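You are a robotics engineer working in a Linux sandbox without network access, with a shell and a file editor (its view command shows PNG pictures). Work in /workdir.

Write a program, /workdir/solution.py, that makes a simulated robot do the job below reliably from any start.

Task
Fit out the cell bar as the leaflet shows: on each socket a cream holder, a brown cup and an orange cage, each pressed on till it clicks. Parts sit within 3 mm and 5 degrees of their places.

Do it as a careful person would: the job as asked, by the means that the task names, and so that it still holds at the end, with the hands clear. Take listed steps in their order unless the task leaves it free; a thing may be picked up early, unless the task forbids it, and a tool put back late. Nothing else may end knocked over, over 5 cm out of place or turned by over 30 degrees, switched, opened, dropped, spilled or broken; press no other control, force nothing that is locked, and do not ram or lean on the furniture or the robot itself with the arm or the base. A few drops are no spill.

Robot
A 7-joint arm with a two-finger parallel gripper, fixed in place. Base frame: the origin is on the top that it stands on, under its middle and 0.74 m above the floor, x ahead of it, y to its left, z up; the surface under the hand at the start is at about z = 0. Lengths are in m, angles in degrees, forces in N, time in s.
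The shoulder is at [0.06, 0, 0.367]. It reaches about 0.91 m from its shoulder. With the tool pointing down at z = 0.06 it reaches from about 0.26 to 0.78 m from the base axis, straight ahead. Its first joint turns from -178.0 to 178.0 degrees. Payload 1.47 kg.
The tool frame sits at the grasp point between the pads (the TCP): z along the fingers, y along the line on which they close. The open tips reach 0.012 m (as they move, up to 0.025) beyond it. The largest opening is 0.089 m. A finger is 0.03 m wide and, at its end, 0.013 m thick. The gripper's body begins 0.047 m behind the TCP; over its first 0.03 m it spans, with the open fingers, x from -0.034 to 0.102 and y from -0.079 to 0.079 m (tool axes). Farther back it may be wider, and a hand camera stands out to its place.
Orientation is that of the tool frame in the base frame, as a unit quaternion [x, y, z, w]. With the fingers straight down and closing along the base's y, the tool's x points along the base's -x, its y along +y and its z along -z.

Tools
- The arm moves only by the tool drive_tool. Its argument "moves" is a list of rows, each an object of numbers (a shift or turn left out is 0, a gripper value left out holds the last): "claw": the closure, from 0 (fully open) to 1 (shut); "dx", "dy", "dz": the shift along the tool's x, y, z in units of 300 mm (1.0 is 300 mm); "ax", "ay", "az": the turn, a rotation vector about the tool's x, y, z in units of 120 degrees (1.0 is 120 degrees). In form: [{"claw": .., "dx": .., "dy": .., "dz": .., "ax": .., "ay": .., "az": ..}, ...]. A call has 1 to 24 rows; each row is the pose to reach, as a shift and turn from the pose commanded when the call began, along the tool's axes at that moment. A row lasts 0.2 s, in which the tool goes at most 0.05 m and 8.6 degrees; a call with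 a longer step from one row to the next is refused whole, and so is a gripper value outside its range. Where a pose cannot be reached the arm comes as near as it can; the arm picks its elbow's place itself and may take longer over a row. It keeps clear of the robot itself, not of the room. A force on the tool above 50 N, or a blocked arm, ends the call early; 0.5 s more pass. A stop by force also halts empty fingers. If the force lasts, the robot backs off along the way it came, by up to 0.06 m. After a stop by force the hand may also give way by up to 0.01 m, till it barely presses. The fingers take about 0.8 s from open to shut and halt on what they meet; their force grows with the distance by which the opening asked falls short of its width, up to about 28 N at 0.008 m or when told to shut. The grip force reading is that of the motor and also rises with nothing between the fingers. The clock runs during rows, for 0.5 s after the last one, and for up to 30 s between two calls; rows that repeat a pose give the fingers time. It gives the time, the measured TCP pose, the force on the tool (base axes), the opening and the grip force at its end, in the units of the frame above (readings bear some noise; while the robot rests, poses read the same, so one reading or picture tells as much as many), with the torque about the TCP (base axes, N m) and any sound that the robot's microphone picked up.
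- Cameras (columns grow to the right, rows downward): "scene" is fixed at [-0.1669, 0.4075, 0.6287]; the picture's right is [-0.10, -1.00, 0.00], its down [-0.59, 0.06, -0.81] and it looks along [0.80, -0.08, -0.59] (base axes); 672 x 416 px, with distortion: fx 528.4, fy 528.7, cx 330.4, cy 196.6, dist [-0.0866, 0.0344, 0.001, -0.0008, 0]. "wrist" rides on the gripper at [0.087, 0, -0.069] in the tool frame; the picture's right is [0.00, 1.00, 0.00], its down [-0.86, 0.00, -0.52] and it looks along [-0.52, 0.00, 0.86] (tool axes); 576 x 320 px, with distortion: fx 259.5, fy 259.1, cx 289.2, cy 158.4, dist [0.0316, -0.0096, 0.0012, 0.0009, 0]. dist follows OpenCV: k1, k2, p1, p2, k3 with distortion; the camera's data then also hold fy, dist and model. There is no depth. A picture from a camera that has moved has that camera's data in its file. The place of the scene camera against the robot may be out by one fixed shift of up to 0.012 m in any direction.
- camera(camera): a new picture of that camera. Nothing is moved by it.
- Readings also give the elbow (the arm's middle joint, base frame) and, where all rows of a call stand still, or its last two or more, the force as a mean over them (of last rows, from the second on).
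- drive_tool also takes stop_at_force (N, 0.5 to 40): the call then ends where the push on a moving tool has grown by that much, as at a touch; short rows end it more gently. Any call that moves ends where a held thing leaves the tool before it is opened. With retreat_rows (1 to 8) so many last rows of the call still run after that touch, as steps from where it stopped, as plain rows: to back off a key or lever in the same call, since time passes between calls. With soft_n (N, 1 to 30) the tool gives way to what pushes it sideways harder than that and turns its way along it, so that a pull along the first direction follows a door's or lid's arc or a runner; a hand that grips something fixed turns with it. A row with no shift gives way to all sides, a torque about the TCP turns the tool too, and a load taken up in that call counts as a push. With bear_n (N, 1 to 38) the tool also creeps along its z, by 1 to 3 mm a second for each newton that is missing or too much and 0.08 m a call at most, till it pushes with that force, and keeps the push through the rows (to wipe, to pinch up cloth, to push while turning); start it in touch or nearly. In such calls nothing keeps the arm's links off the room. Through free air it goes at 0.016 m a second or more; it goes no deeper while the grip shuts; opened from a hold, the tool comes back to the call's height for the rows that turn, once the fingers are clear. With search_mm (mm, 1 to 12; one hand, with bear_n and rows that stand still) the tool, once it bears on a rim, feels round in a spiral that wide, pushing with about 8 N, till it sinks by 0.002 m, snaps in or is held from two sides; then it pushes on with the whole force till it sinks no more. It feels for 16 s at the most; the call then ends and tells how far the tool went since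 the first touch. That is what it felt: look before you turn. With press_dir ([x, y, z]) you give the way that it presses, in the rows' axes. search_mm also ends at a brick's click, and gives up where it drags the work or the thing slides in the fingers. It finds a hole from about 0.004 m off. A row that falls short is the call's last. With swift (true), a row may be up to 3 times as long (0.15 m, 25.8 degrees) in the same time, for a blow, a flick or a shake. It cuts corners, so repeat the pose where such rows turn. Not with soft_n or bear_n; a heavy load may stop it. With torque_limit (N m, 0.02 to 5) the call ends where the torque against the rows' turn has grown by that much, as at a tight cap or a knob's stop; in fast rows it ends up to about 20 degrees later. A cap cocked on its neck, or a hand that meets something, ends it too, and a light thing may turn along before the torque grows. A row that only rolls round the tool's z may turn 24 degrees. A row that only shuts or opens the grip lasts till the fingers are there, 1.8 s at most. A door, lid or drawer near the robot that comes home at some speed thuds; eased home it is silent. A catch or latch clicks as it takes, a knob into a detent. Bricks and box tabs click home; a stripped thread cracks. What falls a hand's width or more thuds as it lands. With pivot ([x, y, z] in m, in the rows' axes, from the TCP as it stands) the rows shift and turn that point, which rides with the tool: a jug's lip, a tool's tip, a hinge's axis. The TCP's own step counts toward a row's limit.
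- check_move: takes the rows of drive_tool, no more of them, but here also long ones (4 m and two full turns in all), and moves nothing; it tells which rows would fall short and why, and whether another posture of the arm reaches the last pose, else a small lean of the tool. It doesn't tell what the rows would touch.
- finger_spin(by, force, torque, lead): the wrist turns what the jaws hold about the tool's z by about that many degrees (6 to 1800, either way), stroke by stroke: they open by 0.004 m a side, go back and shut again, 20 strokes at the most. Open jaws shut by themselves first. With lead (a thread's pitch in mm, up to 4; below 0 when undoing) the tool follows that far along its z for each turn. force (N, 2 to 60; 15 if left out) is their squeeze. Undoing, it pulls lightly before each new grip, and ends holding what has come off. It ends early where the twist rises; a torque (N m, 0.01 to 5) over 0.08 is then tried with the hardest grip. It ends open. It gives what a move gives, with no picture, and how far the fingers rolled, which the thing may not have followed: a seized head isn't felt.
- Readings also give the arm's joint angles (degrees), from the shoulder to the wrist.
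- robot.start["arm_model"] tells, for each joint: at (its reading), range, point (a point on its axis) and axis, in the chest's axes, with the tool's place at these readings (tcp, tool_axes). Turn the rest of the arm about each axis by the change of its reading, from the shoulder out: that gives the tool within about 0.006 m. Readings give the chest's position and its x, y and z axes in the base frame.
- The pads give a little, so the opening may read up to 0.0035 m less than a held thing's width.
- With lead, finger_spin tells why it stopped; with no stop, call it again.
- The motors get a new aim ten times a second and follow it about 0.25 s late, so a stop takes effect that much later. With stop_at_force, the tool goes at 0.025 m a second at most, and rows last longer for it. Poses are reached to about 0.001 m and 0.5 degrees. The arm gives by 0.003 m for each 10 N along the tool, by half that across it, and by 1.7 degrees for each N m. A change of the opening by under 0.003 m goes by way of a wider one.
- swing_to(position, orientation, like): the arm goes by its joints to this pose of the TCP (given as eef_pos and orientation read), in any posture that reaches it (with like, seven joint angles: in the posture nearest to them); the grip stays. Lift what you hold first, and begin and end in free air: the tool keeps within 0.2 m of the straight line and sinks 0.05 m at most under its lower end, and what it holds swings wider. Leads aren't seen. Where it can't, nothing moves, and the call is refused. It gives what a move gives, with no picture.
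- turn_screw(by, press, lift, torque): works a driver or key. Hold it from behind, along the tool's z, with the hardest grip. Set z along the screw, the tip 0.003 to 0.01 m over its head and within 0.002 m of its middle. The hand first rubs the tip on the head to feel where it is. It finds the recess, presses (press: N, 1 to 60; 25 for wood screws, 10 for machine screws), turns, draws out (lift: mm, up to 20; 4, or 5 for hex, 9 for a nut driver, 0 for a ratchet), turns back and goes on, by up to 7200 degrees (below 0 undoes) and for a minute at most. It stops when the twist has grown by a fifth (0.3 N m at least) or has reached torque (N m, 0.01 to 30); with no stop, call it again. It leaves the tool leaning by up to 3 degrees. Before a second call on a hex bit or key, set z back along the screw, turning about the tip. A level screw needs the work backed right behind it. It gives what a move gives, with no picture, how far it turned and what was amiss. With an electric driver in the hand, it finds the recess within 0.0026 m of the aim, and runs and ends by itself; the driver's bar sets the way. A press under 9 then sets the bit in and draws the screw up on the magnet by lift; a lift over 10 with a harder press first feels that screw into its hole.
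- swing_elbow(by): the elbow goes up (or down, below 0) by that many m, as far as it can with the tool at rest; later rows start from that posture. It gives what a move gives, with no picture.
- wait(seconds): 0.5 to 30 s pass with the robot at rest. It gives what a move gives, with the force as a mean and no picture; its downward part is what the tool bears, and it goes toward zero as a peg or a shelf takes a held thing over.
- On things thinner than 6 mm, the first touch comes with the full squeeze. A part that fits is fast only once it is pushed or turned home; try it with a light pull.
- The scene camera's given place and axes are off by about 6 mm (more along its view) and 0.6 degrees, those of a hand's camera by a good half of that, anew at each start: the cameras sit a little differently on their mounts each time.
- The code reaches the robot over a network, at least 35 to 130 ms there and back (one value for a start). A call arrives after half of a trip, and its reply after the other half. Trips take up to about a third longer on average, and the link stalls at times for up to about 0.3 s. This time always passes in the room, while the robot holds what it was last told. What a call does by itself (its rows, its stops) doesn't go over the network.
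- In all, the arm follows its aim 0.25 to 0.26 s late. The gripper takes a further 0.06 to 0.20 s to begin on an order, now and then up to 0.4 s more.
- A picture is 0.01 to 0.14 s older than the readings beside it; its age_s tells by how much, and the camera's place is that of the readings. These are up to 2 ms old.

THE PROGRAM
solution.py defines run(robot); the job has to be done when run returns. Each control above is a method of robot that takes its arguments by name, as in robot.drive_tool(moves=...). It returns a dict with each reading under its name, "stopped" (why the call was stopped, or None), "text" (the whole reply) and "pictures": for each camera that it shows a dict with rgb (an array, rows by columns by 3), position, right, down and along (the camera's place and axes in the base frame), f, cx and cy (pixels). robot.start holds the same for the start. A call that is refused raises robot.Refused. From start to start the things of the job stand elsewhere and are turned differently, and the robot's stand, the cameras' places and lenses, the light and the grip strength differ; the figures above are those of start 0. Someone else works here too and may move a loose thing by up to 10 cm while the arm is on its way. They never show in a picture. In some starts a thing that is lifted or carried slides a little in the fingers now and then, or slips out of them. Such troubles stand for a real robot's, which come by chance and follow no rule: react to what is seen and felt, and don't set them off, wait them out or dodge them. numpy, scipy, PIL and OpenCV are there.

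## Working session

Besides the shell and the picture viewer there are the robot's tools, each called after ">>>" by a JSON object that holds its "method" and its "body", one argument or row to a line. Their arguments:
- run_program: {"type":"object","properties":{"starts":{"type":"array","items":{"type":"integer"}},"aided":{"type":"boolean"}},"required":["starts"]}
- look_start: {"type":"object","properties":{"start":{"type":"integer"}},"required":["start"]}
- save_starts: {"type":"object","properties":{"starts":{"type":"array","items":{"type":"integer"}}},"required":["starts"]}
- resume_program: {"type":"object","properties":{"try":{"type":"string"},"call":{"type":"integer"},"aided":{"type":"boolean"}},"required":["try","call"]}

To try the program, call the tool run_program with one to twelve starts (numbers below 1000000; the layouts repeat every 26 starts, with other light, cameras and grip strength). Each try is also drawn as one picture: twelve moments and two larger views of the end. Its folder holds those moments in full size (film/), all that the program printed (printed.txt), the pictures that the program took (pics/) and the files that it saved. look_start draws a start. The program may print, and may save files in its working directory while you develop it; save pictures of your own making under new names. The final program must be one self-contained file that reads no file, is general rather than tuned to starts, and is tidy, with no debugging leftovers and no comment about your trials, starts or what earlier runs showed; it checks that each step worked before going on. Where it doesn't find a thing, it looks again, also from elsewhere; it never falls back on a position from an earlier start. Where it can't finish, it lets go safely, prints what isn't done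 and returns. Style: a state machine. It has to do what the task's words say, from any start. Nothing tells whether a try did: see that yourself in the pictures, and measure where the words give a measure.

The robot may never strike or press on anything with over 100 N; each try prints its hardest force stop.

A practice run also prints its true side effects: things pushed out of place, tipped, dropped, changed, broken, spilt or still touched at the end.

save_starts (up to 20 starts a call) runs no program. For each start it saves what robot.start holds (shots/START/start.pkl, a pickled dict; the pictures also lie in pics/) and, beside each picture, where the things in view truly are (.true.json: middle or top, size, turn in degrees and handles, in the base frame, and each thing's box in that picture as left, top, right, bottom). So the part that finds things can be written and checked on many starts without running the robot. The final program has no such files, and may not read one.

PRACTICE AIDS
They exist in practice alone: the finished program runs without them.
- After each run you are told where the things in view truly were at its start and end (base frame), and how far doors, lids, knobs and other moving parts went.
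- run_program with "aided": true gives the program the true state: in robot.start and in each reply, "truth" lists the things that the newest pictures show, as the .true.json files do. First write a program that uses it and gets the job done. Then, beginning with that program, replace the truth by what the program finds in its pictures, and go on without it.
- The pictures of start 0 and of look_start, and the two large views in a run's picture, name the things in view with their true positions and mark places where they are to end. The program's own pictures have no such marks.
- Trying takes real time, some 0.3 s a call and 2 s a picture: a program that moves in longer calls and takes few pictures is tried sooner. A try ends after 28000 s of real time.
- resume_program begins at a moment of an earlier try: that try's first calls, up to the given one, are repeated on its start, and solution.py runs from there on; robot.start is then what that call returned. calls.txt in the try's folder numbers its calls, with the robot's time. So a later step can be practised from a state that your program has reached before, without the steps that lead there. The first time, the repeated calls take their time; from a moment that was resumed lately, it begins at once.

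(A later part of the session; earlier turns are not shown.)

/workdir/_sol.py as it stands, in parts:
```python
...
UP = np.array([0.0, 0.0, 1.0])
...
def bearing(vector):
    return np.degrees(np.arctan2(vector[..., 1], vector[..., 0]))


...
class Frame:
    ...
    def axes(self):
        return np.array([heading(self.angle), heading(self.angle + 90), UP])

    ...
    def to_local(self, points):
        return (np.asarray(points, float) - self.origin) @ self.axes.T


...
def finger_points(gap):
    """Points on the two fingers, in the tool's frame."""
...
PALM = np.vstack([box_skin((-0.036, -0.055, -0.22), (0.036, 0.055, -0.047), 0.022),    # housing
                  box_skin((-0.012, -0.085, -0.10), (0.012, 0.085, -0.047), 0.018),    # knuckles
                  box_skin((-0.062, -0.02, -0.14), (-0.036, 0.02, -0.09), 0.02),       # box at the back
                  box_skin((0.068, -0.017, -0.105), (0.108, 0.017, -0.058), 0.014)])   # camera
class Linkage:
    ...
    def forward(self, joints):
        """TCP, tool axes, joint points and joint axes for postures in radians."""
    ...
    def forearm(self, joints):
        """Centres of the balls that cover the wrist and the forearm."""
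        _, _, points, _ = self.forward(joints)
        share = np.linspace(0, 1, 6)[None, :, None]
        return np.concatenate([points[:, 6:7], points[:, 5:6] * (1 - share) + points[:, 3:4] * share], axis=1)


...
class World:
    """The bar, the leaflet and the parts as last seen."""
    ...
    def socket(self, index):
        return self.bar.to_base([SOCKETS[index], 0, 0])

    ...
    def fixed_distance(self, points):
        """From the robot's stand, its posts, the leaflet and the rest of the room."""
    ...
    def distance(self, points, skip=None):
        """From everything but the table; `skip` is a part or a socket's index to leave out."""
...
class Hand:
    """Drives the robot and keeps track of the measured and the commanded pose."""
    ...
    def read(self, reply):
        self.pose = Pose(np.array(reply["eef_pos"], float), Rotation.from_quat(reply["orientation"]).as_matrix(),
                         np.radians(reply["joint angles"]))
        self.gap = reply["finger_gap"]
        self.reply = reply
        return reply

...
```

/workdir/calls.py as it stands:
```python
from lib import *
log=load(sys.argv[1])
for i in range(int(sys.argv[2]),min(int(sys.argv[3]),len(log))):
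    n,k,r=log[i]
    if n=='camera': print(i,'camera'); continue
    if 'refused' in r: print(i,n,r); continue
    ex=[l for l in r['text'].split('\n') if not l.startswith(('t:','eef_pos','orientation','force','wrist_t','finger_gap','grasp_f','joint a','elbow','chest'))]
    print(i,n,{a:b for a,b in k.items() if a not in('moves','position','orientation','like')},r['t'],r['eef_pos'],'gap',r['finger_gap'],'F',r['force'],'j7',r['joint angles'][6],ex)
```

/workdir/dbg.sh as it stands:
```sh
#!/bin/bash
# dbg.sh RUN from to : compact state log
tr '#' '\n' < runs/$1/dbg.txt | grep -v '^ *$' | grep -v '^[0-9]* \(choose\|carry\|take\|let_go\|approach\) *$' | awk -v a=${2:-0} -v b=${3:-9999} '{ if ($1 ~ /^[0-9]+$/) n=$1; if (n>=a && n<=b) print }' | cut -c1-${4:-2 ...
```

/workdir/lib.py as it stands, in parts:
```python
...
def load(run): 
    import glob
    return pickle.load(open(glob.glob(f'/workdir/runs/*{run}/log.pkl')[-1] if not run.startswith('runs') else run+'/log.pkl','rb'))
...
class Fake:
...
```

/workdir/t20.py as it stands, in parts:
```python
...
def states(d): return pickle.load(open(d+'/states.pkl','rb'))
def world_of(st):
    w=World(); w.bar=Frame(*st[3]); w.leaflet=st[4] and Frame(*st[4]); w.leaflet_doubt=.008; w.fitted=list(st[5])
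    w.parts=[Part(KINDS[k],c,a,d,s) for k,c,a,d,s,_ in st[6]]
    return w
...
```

View /workdir/v/a.png

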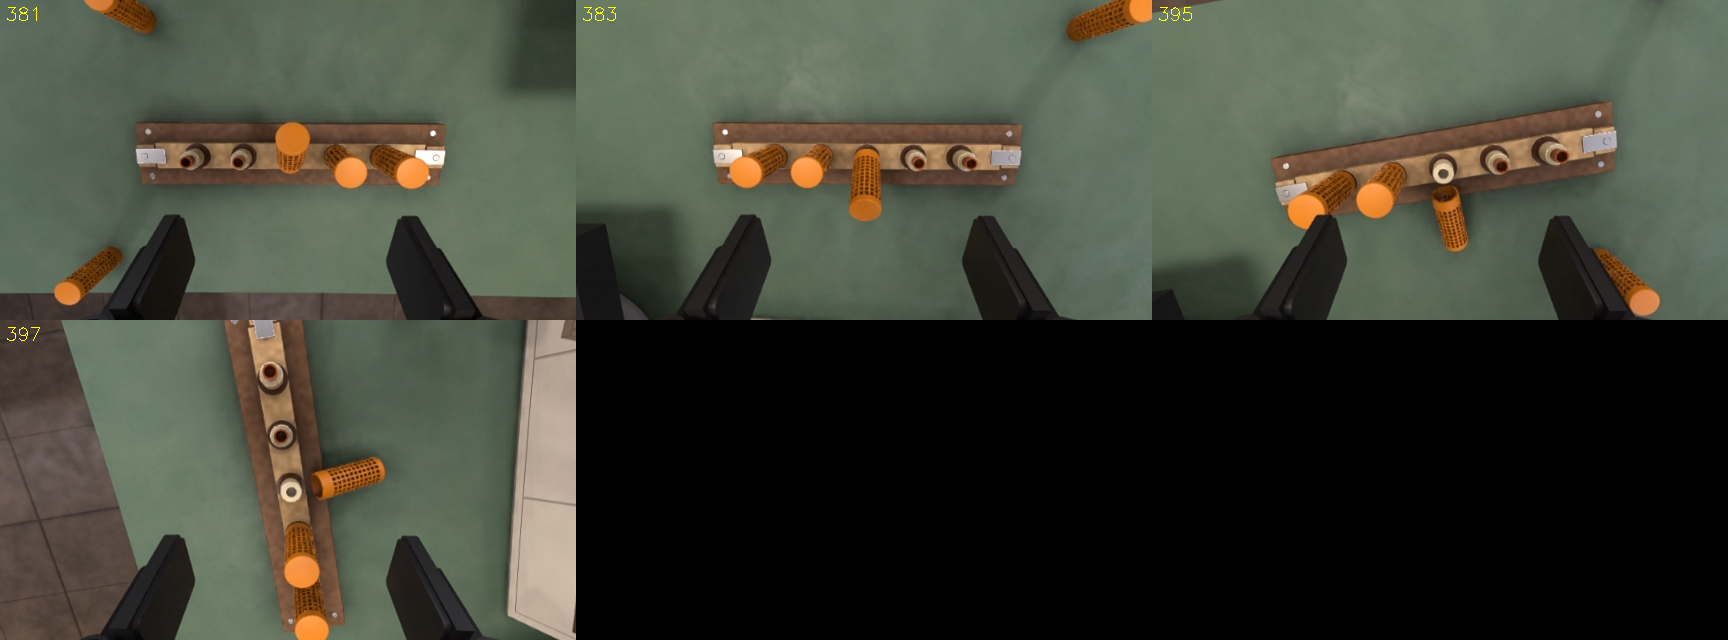

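```bash
cd /workdir && cat > t29.py <<'EOF'
from t20 import *
for d in sorted(glob.glob('runs/02[4-9]_*')+glob.glob('runs/03*')):
    if not os.path.exists(d+'/states.pkl'): continue
    log=load(d); S=states(d); w=None; prev=None
    for i,(n,k,r) in enumerate(log):
        L=[l for l in r.get('text','').split('\n') if any(s in l for s in('leant','struck','touch','brush','pop','crack')) and 'since the first' not in l and 'stopped' not in l]
        if L and 'joint angles' in r:
            st=[s for s in S if s[0]<=i][-1]; w=world_of(st); h=Hand(Fake(log[0][2]),w); q=np.radians(r['joint angles'])
            J=prev+np.linspace(0,1,20)[:,None]*(q-prev); B=h.linkage.forearm(J); D=w.distance(B)-.05
            print(d,i,n,st[1],L,'model %.3f ball %d'%(D.min(),D.min(0).argmin()),np.round(r['joint angles']),[k for k in r if k not in log[0][2]])
        if 'joint angles' in r: prev=np.radians(r['joint angles'])
EOF
python t29.py; python - <<'EOF'
import sys; sys.path.insert(0,'/workdir')
from t20 import *
log=load('runs/029_start3'); h=Hand(Fake(log[0][2]),World())
print(h.linkage.forward(np.zeros((1,7)))[2][0], h.linkage.forward(np.zeros((1,7)))[3][0], h.linkage.forward(np.zeros((1,7)))[0])
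w=world_of(states('runs/029_start3')[-1]); print(w.leaflet)
p=h.linkage.forward(np.radians([log[440][2]['joint angles']])); print(p[2][0]); print(w.leaflet.to_local(p[2][0])); print(w.fixed_distance(p[2][0]))
print(log[440][2]['text'])
EOF
ls runs/029_start3/film
```

```text
runs/025_start22 222 drive_tool take ['heard: pop'] model 0.080 ball 5 [ -4.  14.   1. 153.  -1.  13.  18.] ["joints allow a turn about the tool's z of", 'heard']
runs/026_start60 281 drive_tool take ['heard: pop'] model 0.093 ball 5 [ 53.  22.   0. 139.  -1.  19.  74.] ["joints allow a turn about the tool's z of", 'heard']
runs/029_start18 311 drive_tool put_down ['the wrist leant on something, up to 17 N'] model 0.016 ball 0 [ -4.  70.  -3.  69. -22. 102. 162.] ["joints allow a turn about the tool's z of", 'the wrist leant on something, up to 17 N']
runs/029_start18 312 drive_tool put_down ['the wrist leant on something, up to 23 N'] model 0.015 ball 0 [ -4.  70.  -3.  70. -22. 101. 162.] ["joints allow a turn about the tool's z of", 'the wrist leant on something, up to 23 N']
runs/029_start18 313 drive_tool put_down ['the wrist leant on something, up to 60 N'] model 0.010 ball 0 [ -4.  72.  -4.  67. -22. 100. 162.] ["joints allow a turn about the tool's z of", 'the wrist leant on something, up to 60 N', 'hardest press of base, trunk or arm so far', 'stops so far', 'stopped in row 19']
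runs/029_start18 314 drive_tool let_go ['the wrist leant on something, up to 8 N'] model 0.010 ball 0 [ -4.  72.  -4.  67. -22. 100. 162.] ['mean force', "joints allow a turn about the tool's z of", 'the wrist leant on something, up to 8 N', 'hardest press of base, trunk or arm so far', 'stops so far']
runs/029_start18 315 drive_tool let_go ['the wrist leant on something, up to 7 N'] model 0.010 ball 0 [ -3.  56.  -5.  82. -21. 101. 162.] ["joints allow a turn about the tool's z of", 'the wrist leant on something, up to 7 N', 'hardest press of base, trunk or arm so far', 'stops so far']
runs/029_start18 343 drive_tool put_down ['the wrist leant on something, up to 5 N'] model 0.022 ball 0 [ -5.  69.  -4.  73. -23. 100. 162.] ["joints allow a turn about the tool's z of", 'the wrist leant on something, up to 5 N', 'hardest press of base, trunk or arm so far', 'stops so far']
runs/029_start18 344 drive_tool put_down ['the wrist leant on something, up to 11 N'] model 0.024 ball 0 [ -5.  69.  -4.  73. -23.  99. 162.] ["joints allow a turn about the tool's z of", 'the wrist leant on something, up to 11 N', 'hardest press of base, trunk or arm so far', 'stops so far']
runs/029_start18 345 drive_tool put_down ['the wrist leant on something, up to 49 N'] model 0.025 ball 0 [ -5.  70.  -4.  70. -22.  98. 162.] ["joints allow a turn about the tool's z of", 'the wrist leant on something, up to 49 N', 'hardest press of base, trunk or arm so far', 'stops so far']
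runs/029_start18 346 drive_tool let_go ['the wrist leant on something, up to 49 N'] model 0.028 ball 0 [ -5.  71.  -4.  70. -22.  99. 162.] ['mean force', "joints allow a turn about the tool's z of", 'the wrist leant on something, up to 49 N', 'hardest press of base, trunk or arm so far', 'stops so far']
runs/029_start18 347 drive_tool let_go ['the wrist leant on something, up to 47 N'] model 0.028 ball 0 [ -4.  58.  -4.  80. -23. 103. 160.] ["joints allow a turn about the tool's z of", 'the wrist leant on something, up to 47 N', 'hardest press of base, trunk or arm so far', 'stops so far']
runs/029_start18 369 drive_tool put_down ['the wrist leant on something, up to 8 N'] model 0.021 ball 0 [ -4.  65.  -3.  80. -30.  94. 159.] ["joints allow a turn about the tool's z of", 'the wrist leant on something, up to 8 N', 'hardest press of base, trunk or arm so far', 'stops so far']
runs/029_start18 370 drive_tool put_down ['the wrist leant on something, up to 8 N'] model 0.020 ball 0 [ -4.  65.  -3.  81. -30.  93. 160.] ["joints allow a turn about the tool's z of", 'the wrist leant on something, up to 8 N', 'hardest press of base, trunk or arm so far', 'stops so far']
runs/029_start18 371 drive_tool put_down ['the wrist leant on something, up to 58 N'] model 0.020 ball 0 [ -5.  67.  -2.  78. -31.  93. 160.] ["joints allow a turn about the tool's z of", 'the wrist leant on something, up to 58 N', 'hardest press of base, trunk or arm so far', 'stops so far']
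runs/029_start18 372 drive_tool let_go ['the wrist leant on something, up to 58 N'] model 0.024 ball 0 [ -5.  67.  -2.  78. -31.  93. 160.] ['mean force', "joints allow a turn about the tool's z of", 'the wrist leant on something, up to 58 N', 'hardest press of base, trunk or arm so far', 'stops so far']
runs/029_start18 373 drive_tool let_go ['the wrist leant on something, up to 58 N'] model 0.023 ball 0 [ -4.  54.  -2.  87. -31.  98. 158.] ["joints allow a turn about the tool's z of", 'the wrist leant on something, up to 58 N', 'hardest press of base, trunk or arm so far', 'stops so far']
runs/029_start18 397 drive_tool put_down ['the wrist leant on something, up to 44 N'] model 0.020 ball 0 [ -5.  67.  -2.  79. -31.  93. 160.] ["joints allow a turn about the tool's z of", 'the wrist leant on something, up to 44 N', 'hardest press of base, trunk or arm so far', 'stops so far']
runs/029_start18 398 drive_tool let_go ['the wrist leant on something, up to 45 N'] model 0.023 ball 0 [ -5.  67.  -3.  79. -31.  93. 160.] ['mean force', "joints allow a turn about the tool's z of", 'the wrist leant on something, up to 45 N', 'hardest press of base, trunk or arm so far', 'stops so far']
runs/029_start18 399 drive_tool let_go ['the wrist leant on something, up to 44 N'] model 0.023 ball 0 [ -4.  54.  -2.  88. -32.  98. 158.] ["joints allow a turn about the tool's z of", 'the wrist leant on something, up to 44 N', 'hardest press of base, trunk or arm so far', 'stops so far']
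runs/029_start18 475 drive_tool put_down ['the wrist leant on something, up to 23 N'] model 0.020 ball 0 [ -5.  66.  -2.  80. -31.  93. 160.] ["joints allow a turn about the tool's z of", 'the wrist leant on something, up to 23 N', 'hardest press of base, trunk or arm so far', 'stops so far', 'stopped in row 14']
runs/029_start18 506 drive_tool put_down ['the wrist leant on something, up to 17 N'] model 0.021 ball 0 [ -5.  67.  -2.  79. -31.  93. 160.] ["joints allow a turn about the tool's z of", 'the wrist leant on something, up to 17 N', 'hardest press of base, trunk or arm so far', 'stops so far', 'stopped in row 12']
runs/029_start3 438 drive_tool put_down ['the forearm leant on something, up to 8 N'] model 0.011 ball 1 [-102.   66.    0.  142.  -29.  -90.  -14.] ["joints allow a turn about the tool's z of", 'the forearm leant on something, up to 8 N']
runs/029_start3 439 drive_tool put_down ['the forearm leant on something, up to 5 N'] model 0.011 ball 1 [-102.   66.    0.  142.  -29.  -90.  -14.] ["joints allow a turn about the tool's z of", 'the forearm leant on something, up to 5 N']
runs/029_start3 440 drive_tool put_down ['the forearm leant on something, up to 6 N'] model 0.009 ball 1 [-102.   68.    0.  140.  -29.  -91.  -15.] ["joints allow a turn about the tool's z of", 'the forearm leant on something, up to 6 N', 'stopped in row 13']
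runs/029_start8 389 drive_tool push_home ['heard: pop'] model 0.083 ball 5 [ 39.  22.   1. 137.  -1.  21. -79.] ['mean force', "joints allow a turn about the tool's z of", 'heard']
[[ 0.0601  0.0001  0.3669]
 [ 0.0601  0.0001  0.3669]
 [ 0.0601  0.0001  0.6599]
 [ 0.1126  0.0001  0.6599]
 [ 0.0352  0.0001  1.0024]
 [ 0.0352  0.0001  1.0024]
 [-0.0409  0.0001  1.0994]] [[ 0.      0.      1.    ]
 [-0.0001  1.      0.    ]
 [ 0.0001 -0.      1.    ]
 [-0.0001  1.      0.0001]
 [ 0.0002 -0.0001  1.    ]
 [-0.      1.      0.    ]
 [ 0.0001  0.      1.    ]] [[-0.0408  0.0001  1.2492]]
Frame(origin=array([-0.0104, -0.4117,  0.    ]), angle=89.0)
[[ 0.0601  0.0001  0.3669]
 [ 0.0601  0.0001  0.3669]
 [ 0.0039 -0.2667  0.4743]
 [-0.     -0.2855  0.4254]
 [ 0.0199 -0.1911  0.0878]
 [ 0.0199 -0.1911  0.0878]
 [ 0.0428 -0.3091  0.115 ]]
[[ 0.413  -0.0633  0.3669]
 [ 0.413  -0.0633  0.3669]
 [ 0.1452 -0.0117  0.4743]
 [ 0.1263 -0.0081  0.4254]
 [ 0.2211 -0.0264  0.0878]
 [ 0.2211 -0.0264  0.0878]
 [ 0.1035 -0.0514  0.115 ]]
[-0.0519 -0.0519  0.2205  0.2118  0.0588  0.0588  0.094 ]
t: 772.1
eef_pos: [0.0895, -0.4379, 0.054]
orientation: [0.688, -0.481, 0.446, 0.31]
force: [0.2, 0.3, 0.9]
wrist_torque: [-0.02, 0.0, 0.01]
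finger_gap: 0.0267
grasp_force: 27.7
joint angles: [-101.9, 68.5, 0.0, 140.2, -29.1, -90.6, -14.6]
elbow: [-0.0005, -0.2868, 0.4254]
joints allow a turn about the tool's z of: [150.0, -170.0]
the forearm leant on something, up to 6 N
chest position: [0.0001, 0.0001, 0.3669]
chest axes: [[1.0, 0.0, 0.0], [0.0, 1.0, 0.0], [0.0, 0.0, 1.0]]
stopped in row 13: the force on the tool changed by as much as was asked; the commanded pose now lies on the row's line, as far along as the tool got
00_0s.png
01_47s.png
02_73s.png
03_112s.png
04_146s.png
05_202s.png
06_259s.png
07_359s.png
08_446s.png
09_611s.png
10_714s.png
11_830s.png
```

```bash
cd /workdir; python calls.py 025_start22 214 226 | cut -c1-170; python calls.py 026_start60 273 284 | cut -c1-170; python - <<'EOF'
import sys; sys.path.insert(0,'/workdir')
from t20 import *
for d,i in (('runs/025_start22',222),('runs/026_start60',281)):
    log=load(d); st=[s for s in states(d) if s[0]<=i][-1]; w=world_of(st); h=Hand(Fake(log[0][2]),w)
    h.read(log[i-1][2]); a=h.pose; h.read(log[i][2]); b=h.pose
    print(d,w.fitted,w.bar,'yaw',bearing(a.axes[:,0]), 'local',w.bar.to_local(a.position),w.bar.to_local(b.position))
    tgt=next(p for p,q in zip(w.parts,st[6]) if q[5]); w.parts.remove(tgt)
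    body=np.vstack([PALM,finger_points(h.gap)])
    for s in np.linspace(0,1,5):
        P=a.position+s*(b.position-a.position); D=w.distance(P+body@a.axes.T); print(s,D.min().round(4),body[D.argmin()], [((w.socket(k)+UP*.0985-P)@a.axes).round(3) for k in range(5) if w.fitted[k]==3])
d='runs/029_start18'; log=load(d)
for i in (310,311,313,345,371,475):
    st=[s for s in states(d) if s[0]<=i][-1]; w=world_of(st); h=Hand(Fake(log[0][2]),w); h.read(log[i][2])
    p=h.linkage.forward(h.pose.joints[None])[2][0]; print(i,h.pose.position,p[3:].round(3).tolist(),w.distance(p[3:]),w.bar.to_local(p[5:]))
EOF
./dbg.sh 029_start18 280 520 | cut -c1-150; ls runs/029_start18/film
```

```text
214 drive_tool {} 377.9 [0.4413, -0.0754, 0.1828] gap 0.0402 F [0.3, -0.3, 0.2] j7 19.4 ["joints allow a turn about the tool's z of: [150.0, -190.0]"]
215 swing_to {} 379.1 [0.4344, 0.0116, 0.1825] gap 0.0402 F [0.8, 0.4, -1.0] j7 21.9 []
216 camera
217 drive_tool {'stop_at_force': 6} 384.4 [0.4322, 0.0123, 0.0744] gap 0.0402 F [0.4, -0.2, -0.1] j7 22.9 ["joints allow a turn about the tool's z of: [200.0, -240.0]"]
218 drive_tool {} 385.4 [0.4345, 0.0092, 0.0672] gap 0.0402 F [-0.5, -0.5, -0.2] j7 22.4 ["joints allow a turn about the tool's z of: [200.0, -240.0]"]
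219 drive_tool {} 386.4 [0.4344, 0.0105, 0.0681] gap 0.0402 F [-0.3, 0.2, -0.2] j7 22.7 ["joints allow a turn about the tool's z of: [200.0, -240.0]"]
220 drive_tool {} 387.5 [0.4344, 0.0104, 0.0681] gap 0.0262 F [-0.4, 0.1, -0.4] j7 22.6 ['mean force: [-0.02, 0.31, -0.02]', "joints allow a turn about the tool's z of: [
221 drive_tool {} 388.6 [0.4338, 0.0105, 0.0748] gap 0.0262 F [-0.5, -1.1, -1.1] j7 22.6 ["joints allow a turn about the tool's z of: [200.0, -240.0]"]
222 drive_tool {} 389.9 [0.4098, -0.0158, 0.0744] gap 0.0262 F [0.0, 0.2, 0.1] j7 18.1 ["joints allow a turn about the tool's z of: [210.0, -240.0]", 'heard: pop']
223 drive_tool {} 391.9 [0.409, -0.0159, 0.1816] gap 0.0262 F [0.1, 0.2, -0.4] j7 17.2 ["joints allow a turn about the tool's z of: [160.0, -200.0]"]
224 swing_to {} 393.9 [0.49, -0.0755, 0.1827] gap 0.0262 F [-0.1, 0.8, -0.2] j7 19.4 []
225 drive_tool {'stop_at_force': 6} 397.0 [0.4912, -0.0771, 0.1416] gap 0.0262 F [-0.3, -0.7, -0.2] j7 18.8 ["joints allow a turn about the tool's z of: [200.0, -240.0]"]
273 drive_tool {} 486.4 [0.3896, 0.2756, 0.0988] gap 0.0396 F [0.0, -0.5, 0.2] j7 79.5 ['mean force: [-0.2, -0.14, -0.09]', "joints allow a turn about the tool's z of: [1
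274 drive_tool {} 488.2 [0.3899, 0.2752, 0.1832] gap 0.0396 F [1.0, 0.9, -0.1] j7 79.7 ["joints allow a turn about the tool's z of: [90.0, -260.0]"]
275 swing_to {} 490.2 [0.3028, 0.4054, 0.1828] gap 0.0396 F [-0.1, 0.2, 0.9] j7 80.2 []
276 camera
277 drive_tool {'stop_at_force': 6} 496.4 [0.3028, 0.4065, 0.0726] gap 0.0396 F [0.0, 0.2, -1.2] j7 80.2 ["joints allow a turn about the tool's z of: [140.0, -300.0]"]
278 drive_tool {} 497.4 [0.3024, 0.4055, 0.0682] gap 0.0396 F [0.6, -0.9, 0.0] j7 80.1 ["joints allow a turn about the tool's z of: [140.0, -300.0]"]
279 drive_tool {} 498.6 [0.3024, 0.4055, 0.0683] gap 0.026 F [0.6, -0.1, 0.6] j7 80.1 ['mean force: [-0.01, 0.04, 0.18]', "joints allow a turn about the tool's z of: [140
280 drive_tool {} 499.7 [0.3022, 0.4051, 0.0738] gap 0.026 F [-0.5, -0.1, 0.0] j7 80.1 ["joints allow a turn about the tool's z of: [140.0, -300.0]"]
281 drive_tool {} 501.5 [0.3096, 0.3348, 0.0742] gap 0.026 F [0.0, -0.2, -0.2] j7 74.1 ["joints allow a turn about the tool's z of: [150.0, -290.0]", 'heard: pop']
282 drive_tool {} 503.5 [0.31, 0.336, 0.1829] gap 0.026 F [-1.0, -0.6, -0.5] j7 73.7 ["joints allow a turn about the tool's z of: [100.0, -250.0]"]
283 swing_to {} 505.5 [0.4396, 0.2757, 0.1825] gap 0.026 F [-0.3, -0.8, -0.4] j7 65.5 []
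runs/025_start22 [3, 3, 3, 2, 2] Frame(origin=array([ 0.4398, -0.0758,  0.    ]), angle=np.float64(-0.07321773997424602)) yaw -20.1486457410409 local [-0.0061  0.0863  0.0748] [-0.0301  0.06    0.0744]
0.0 0.0212 [ 0.02    0.0479 -0.0357] [array([-0.059,  0.113, -0.024]), array([-0.012,  0.096, -0.024]), array([ 0.035,  0.079, -0.024])]
0.25 0.0161 [ 0.02    0.0479 -0.0357] [array([-0.055,  0.105, -0.024]), array([-0.008,  0.088, -0.024]), array([ 0.039,  0.071, -0.024])]
0.5 0.013 [ 0.02    0.0479 -0.0357] [array([-0.052,  0.097, -0.024]), array([-0.005,  0.08 , -0.024]), array([ 0.042,  0.062, -0.024])]
0.75 0.0116 [ 0.      0.0479 -0.0357] [array([-0.048,  0.089, -0.024]), array([-0.001,  0.071, -0.024]), array([ 0.045,  0.054, -0.024])]
1.0 0.0081 [ 0.      0.0417 -0.0237] [array([-0.045,  0.08 , -0.024]), array([ 0.002,  0.063, -0.024]), array([ 0.049,  0.046, -0.024])]
runs/026_start60 [2, 2, 3, 3, 3] Frame(origin=array([0.3902, 0.2754, 0.    ]), angle=np.float64(180.02641458364351)) yaw -20.03579046822773 local [ 0.0879 -0.1297  0.0738] [ 0.0806 -0.0594  0.0742]
0.0 0.0329 [ 0.012  0.085 -0.047] [array([ 0.127,  0.092, -0.024]), array([ 0.08 ,  0.109, -0.024]), array([ 0.033,  0.126, -0.024])]
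0.25 0.0227 [ 0.     0.085 -0.047] [array([ 0.119,  0.076, -0.024]), array([ 0.072,  0.093, -0.024]), array([ 0.025,  0.11 , -0.024])]
0.5 0.0228 [ 0.     0.068 -0.047] [array([ 0.112,  0.06 , -0.024]), array([ 0.065,  0.077, -0.024]), array([ 0.018,  0.094, -0.024])]
0.75 0.0173 [ 0.01    0.0478 -0.0356] [array([ 0.104,  0.044, -0.024]), array([ 0.057,  0.061, -0.024]), array([ 0.01 ,  0.078, -0.024])]
1.0 0.0077 [ 0.      0.0416 -0.0236] [array([ 0.096,  0.028, -0.024]), array([ 0.049,  0.045, -0.024]), array([ 0.002,  0.063, -0.024])]
310 [ 0.4536 -0.1511  0.0397] [[0.352, -0.024, 0.418], [0.629, -0.061, 0.206], [0.629, -0.061, 0.206], [0.582, -0.104, 0.1]] [0.2413 0.2499 0.2499 0.0663] [[ 0.1898 -0.0357  0.2057]
 [ 0.1426 -0.0788  0.1003]]
311 [ 0.4572 -0.1515  0.0381] [[0.353, -0.024, 0.416], [0.632, -0.061, 0.206], [0.632, -0.061, 0.206], [0.585, -0.104, 0.1]] [0.2417 0.2501 0.2501 0.0659] [[ 0.1922 -0.0353  0.2056]
 [ 0.1459 -0.0786  0.0999]]
313 [ 0.4698 -0.158   0.031 ] [[0.354, -0.025, 0.409], [0.637, -0.066, 0.206], [0.637, -0.066, 0.206], [0.595, -0.11, 0.098]] [0.2427 0.2449 0.2449 0.0597] [[ 0.1974 -0.0408  0.2056]
 [ 0.1557 -0.0846  0.0982]]
345 [ 0.4575 -0.1657  0.0284] [[0.352, -0.029, 0.415], [0.627, -0.074, 0.201], [0.627, -0.074, 0.201], [0.584, -0.118, 0.094]] [0.2418 0.2365 0.2365 0.0776] [[ 0.1871 -0.0485  0.2005]
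 [ 0.1441 -0.0923  0.0936]]
371 [ 0.4548 -0.1819  0.0289] [[0.349, -0.027, 0.435], [0.606, -0.061, 0.199], [0.606, -0.061, 0.199], [0.572, -0.114, 0.093]] [0.2378 0.2485 0.2485 0.0742] [[ 0.167  -0.0356  0.1991]
 [ 0.1321 -0.0882  0.0933]]
475 [ 0.4462 -0.1787  0.0281] [[0.348, -0.026, 0.438], [0.602, -0.058, 0.197], [0.602, -0.058, 0.197], [0.564, -0.11, 0.091]] [0.2372 0.2501 0.2501 0.0706] [[ 0.1621 -0.0327  0.1966]
 [ 0.1249 -0.0846  0.0912]]
285 put_down 
292 study +cup(0.477,-0.135,0.006 ly-98) -cup(0.478,-0.135,0.006 ly-55?) 
  cup(0.477,-0.135,0.006 ly-98) -> None tilt -4/66 x -0.011 cost 1.0  
301 approach +cup(0.273,-0.053,0.007 up?) 
310 put_down 
317 study +cup(0.443,-0.166,0.006 ly-163?) -cup(0.273,-0.053,0.007 up?) -cup(0.456,-0.164,0.007 up?) 
324 study +cup(0.443,-0.167,0.006 ly-166) -cup(0.443,-0.166,0.006 ly-163?) 
  cup(0.443,-0.167,0.006 ly-166) -> None tilt -4/66 x -0.011 cost 0.4  
342 put_down 
349 study +cup(0.432,-0.177,0.006 ly-160) -cup(0.444,-0.171,0.007 up?) 
  cup(0.432,-0.177,0.006 ly-160) -> None tilt -4/66 x -0.011 cost 1.3  
368 put_down 
375 study +cup(0.428,-0.193,0.006 ly-165) -cup(0.442,-0.190,0.007 up?) 
  cup(0.428,-0.193,0.006 ly-165) -> None tilt -4/66 x -0.011 cost 1.7  
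395 put_down 
401 study +cup(0.429,-0.181,0.006 ly155) -cup(0.441,-0.189,0.007 up?) 
  cup(0.429,-0.181,0.006 ly155) -> None tilt 0/0 x 0.000 cost 0.7  
419 put_down 
426 study +cup(0.431,-0.186,0.006 ly161) +cup(0.273,-0.053,0.007 up?) -cup(0.430,-0.185,0.006 ly160?) 
  cup(0.431,-0.186,0.006 ly161) -> None tilt -4/66 x -0.011 cost 1.7  
444 put_down 
448 study +cup(0.413,-0.184,0.006 ly-154?) -cup(0.273,-0.053,0.007 up?) -cup(0.429,-0.175,0.007 up?) 
455 study +cup(0.413,-0.184,0.006 ly-153) +cup(0.274,-0.053,0.007 up?) -cup(0.413,-0.184,0.006 ly-154?) 
  cup(0.413,-0.184,0.006 ly-153) -> None tilt -4/66 x -0.011 cost 4.7  
472 put_down 
479 study +cup(0.424,-0.195,0.006 ly-143?) -cup(0.274,-0.053,0.007 up?) -cup(0.433,-0.186,0.007 up?) 
486 study +cup(0.424,-0.196,0.006 ly-138) +cup(0.272,-0.051,0.006 ly-48?) -cup(0.424,-0.195,0.006 ly-143?) 
  cup(0.424,-0.196,0.006 ly-138) -> None tilt -4/66 x -0.011 cost 4.8  
503 put_down 
510 study -cup(0.272,-0.051,0.006 ly-48?) 
517 study +cup(0.437,-0.185,0.007 up) +cup(0.273,-0.053,0.007 up?) -cup(0.434,-0.187,0.007 up?) 
  cup(0.437,-0.185,0.007 up) -> 4 tilt 0/0 x 0.000 cost 0.0  
00_0s.png
01_47s.png
02_98s.png
03_146s.png
04_206s.png
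05_287s.png
06_441s.png
07_610s.png
08_754s.png
09_885s.png
10_1092s.png
11_1217s.png
```

```bash
cd /workdir; ls; wc -l src/*.py
```

```text
S0.npy
_sol.py
ba0.py
ba1.py
batch.sh
cal.pkl
cal0.npy
cal2.pkl
calls.py
crops.py
dbg.sh
exp
layouts.pkl
lib.py
mk.sh
mont.py
pics
runs
shots
show.py
show2.py
showc.py
solution.py
src
src_v1
src_v2
start0
sub.py
summ.py
t1.py
t10.py
t11.py
t12.py
t13.py
t14.py
t15.py
t16.py
t17.py
t18.py
t19.py
t2.py
t20.py
t21.py
t22.py
t23.py
t24.py
t25.py
t26.py
t27.py
t28.py
t29.py
t3.py
t4.py
t5.py
t6.py
t7.py
t8.py
t9.py
tr.py
v
vis0.py
  102 src/10_head.py
  183 src/20_view.py
   89 src/30_arm.py
  114 src/40_world.py
   92 src/45_edges.py
  191 src/46_find.py
  183 src/50_hand.py
  224 src/60_plan.py
  326 src/70_job.py
 1504 total
```

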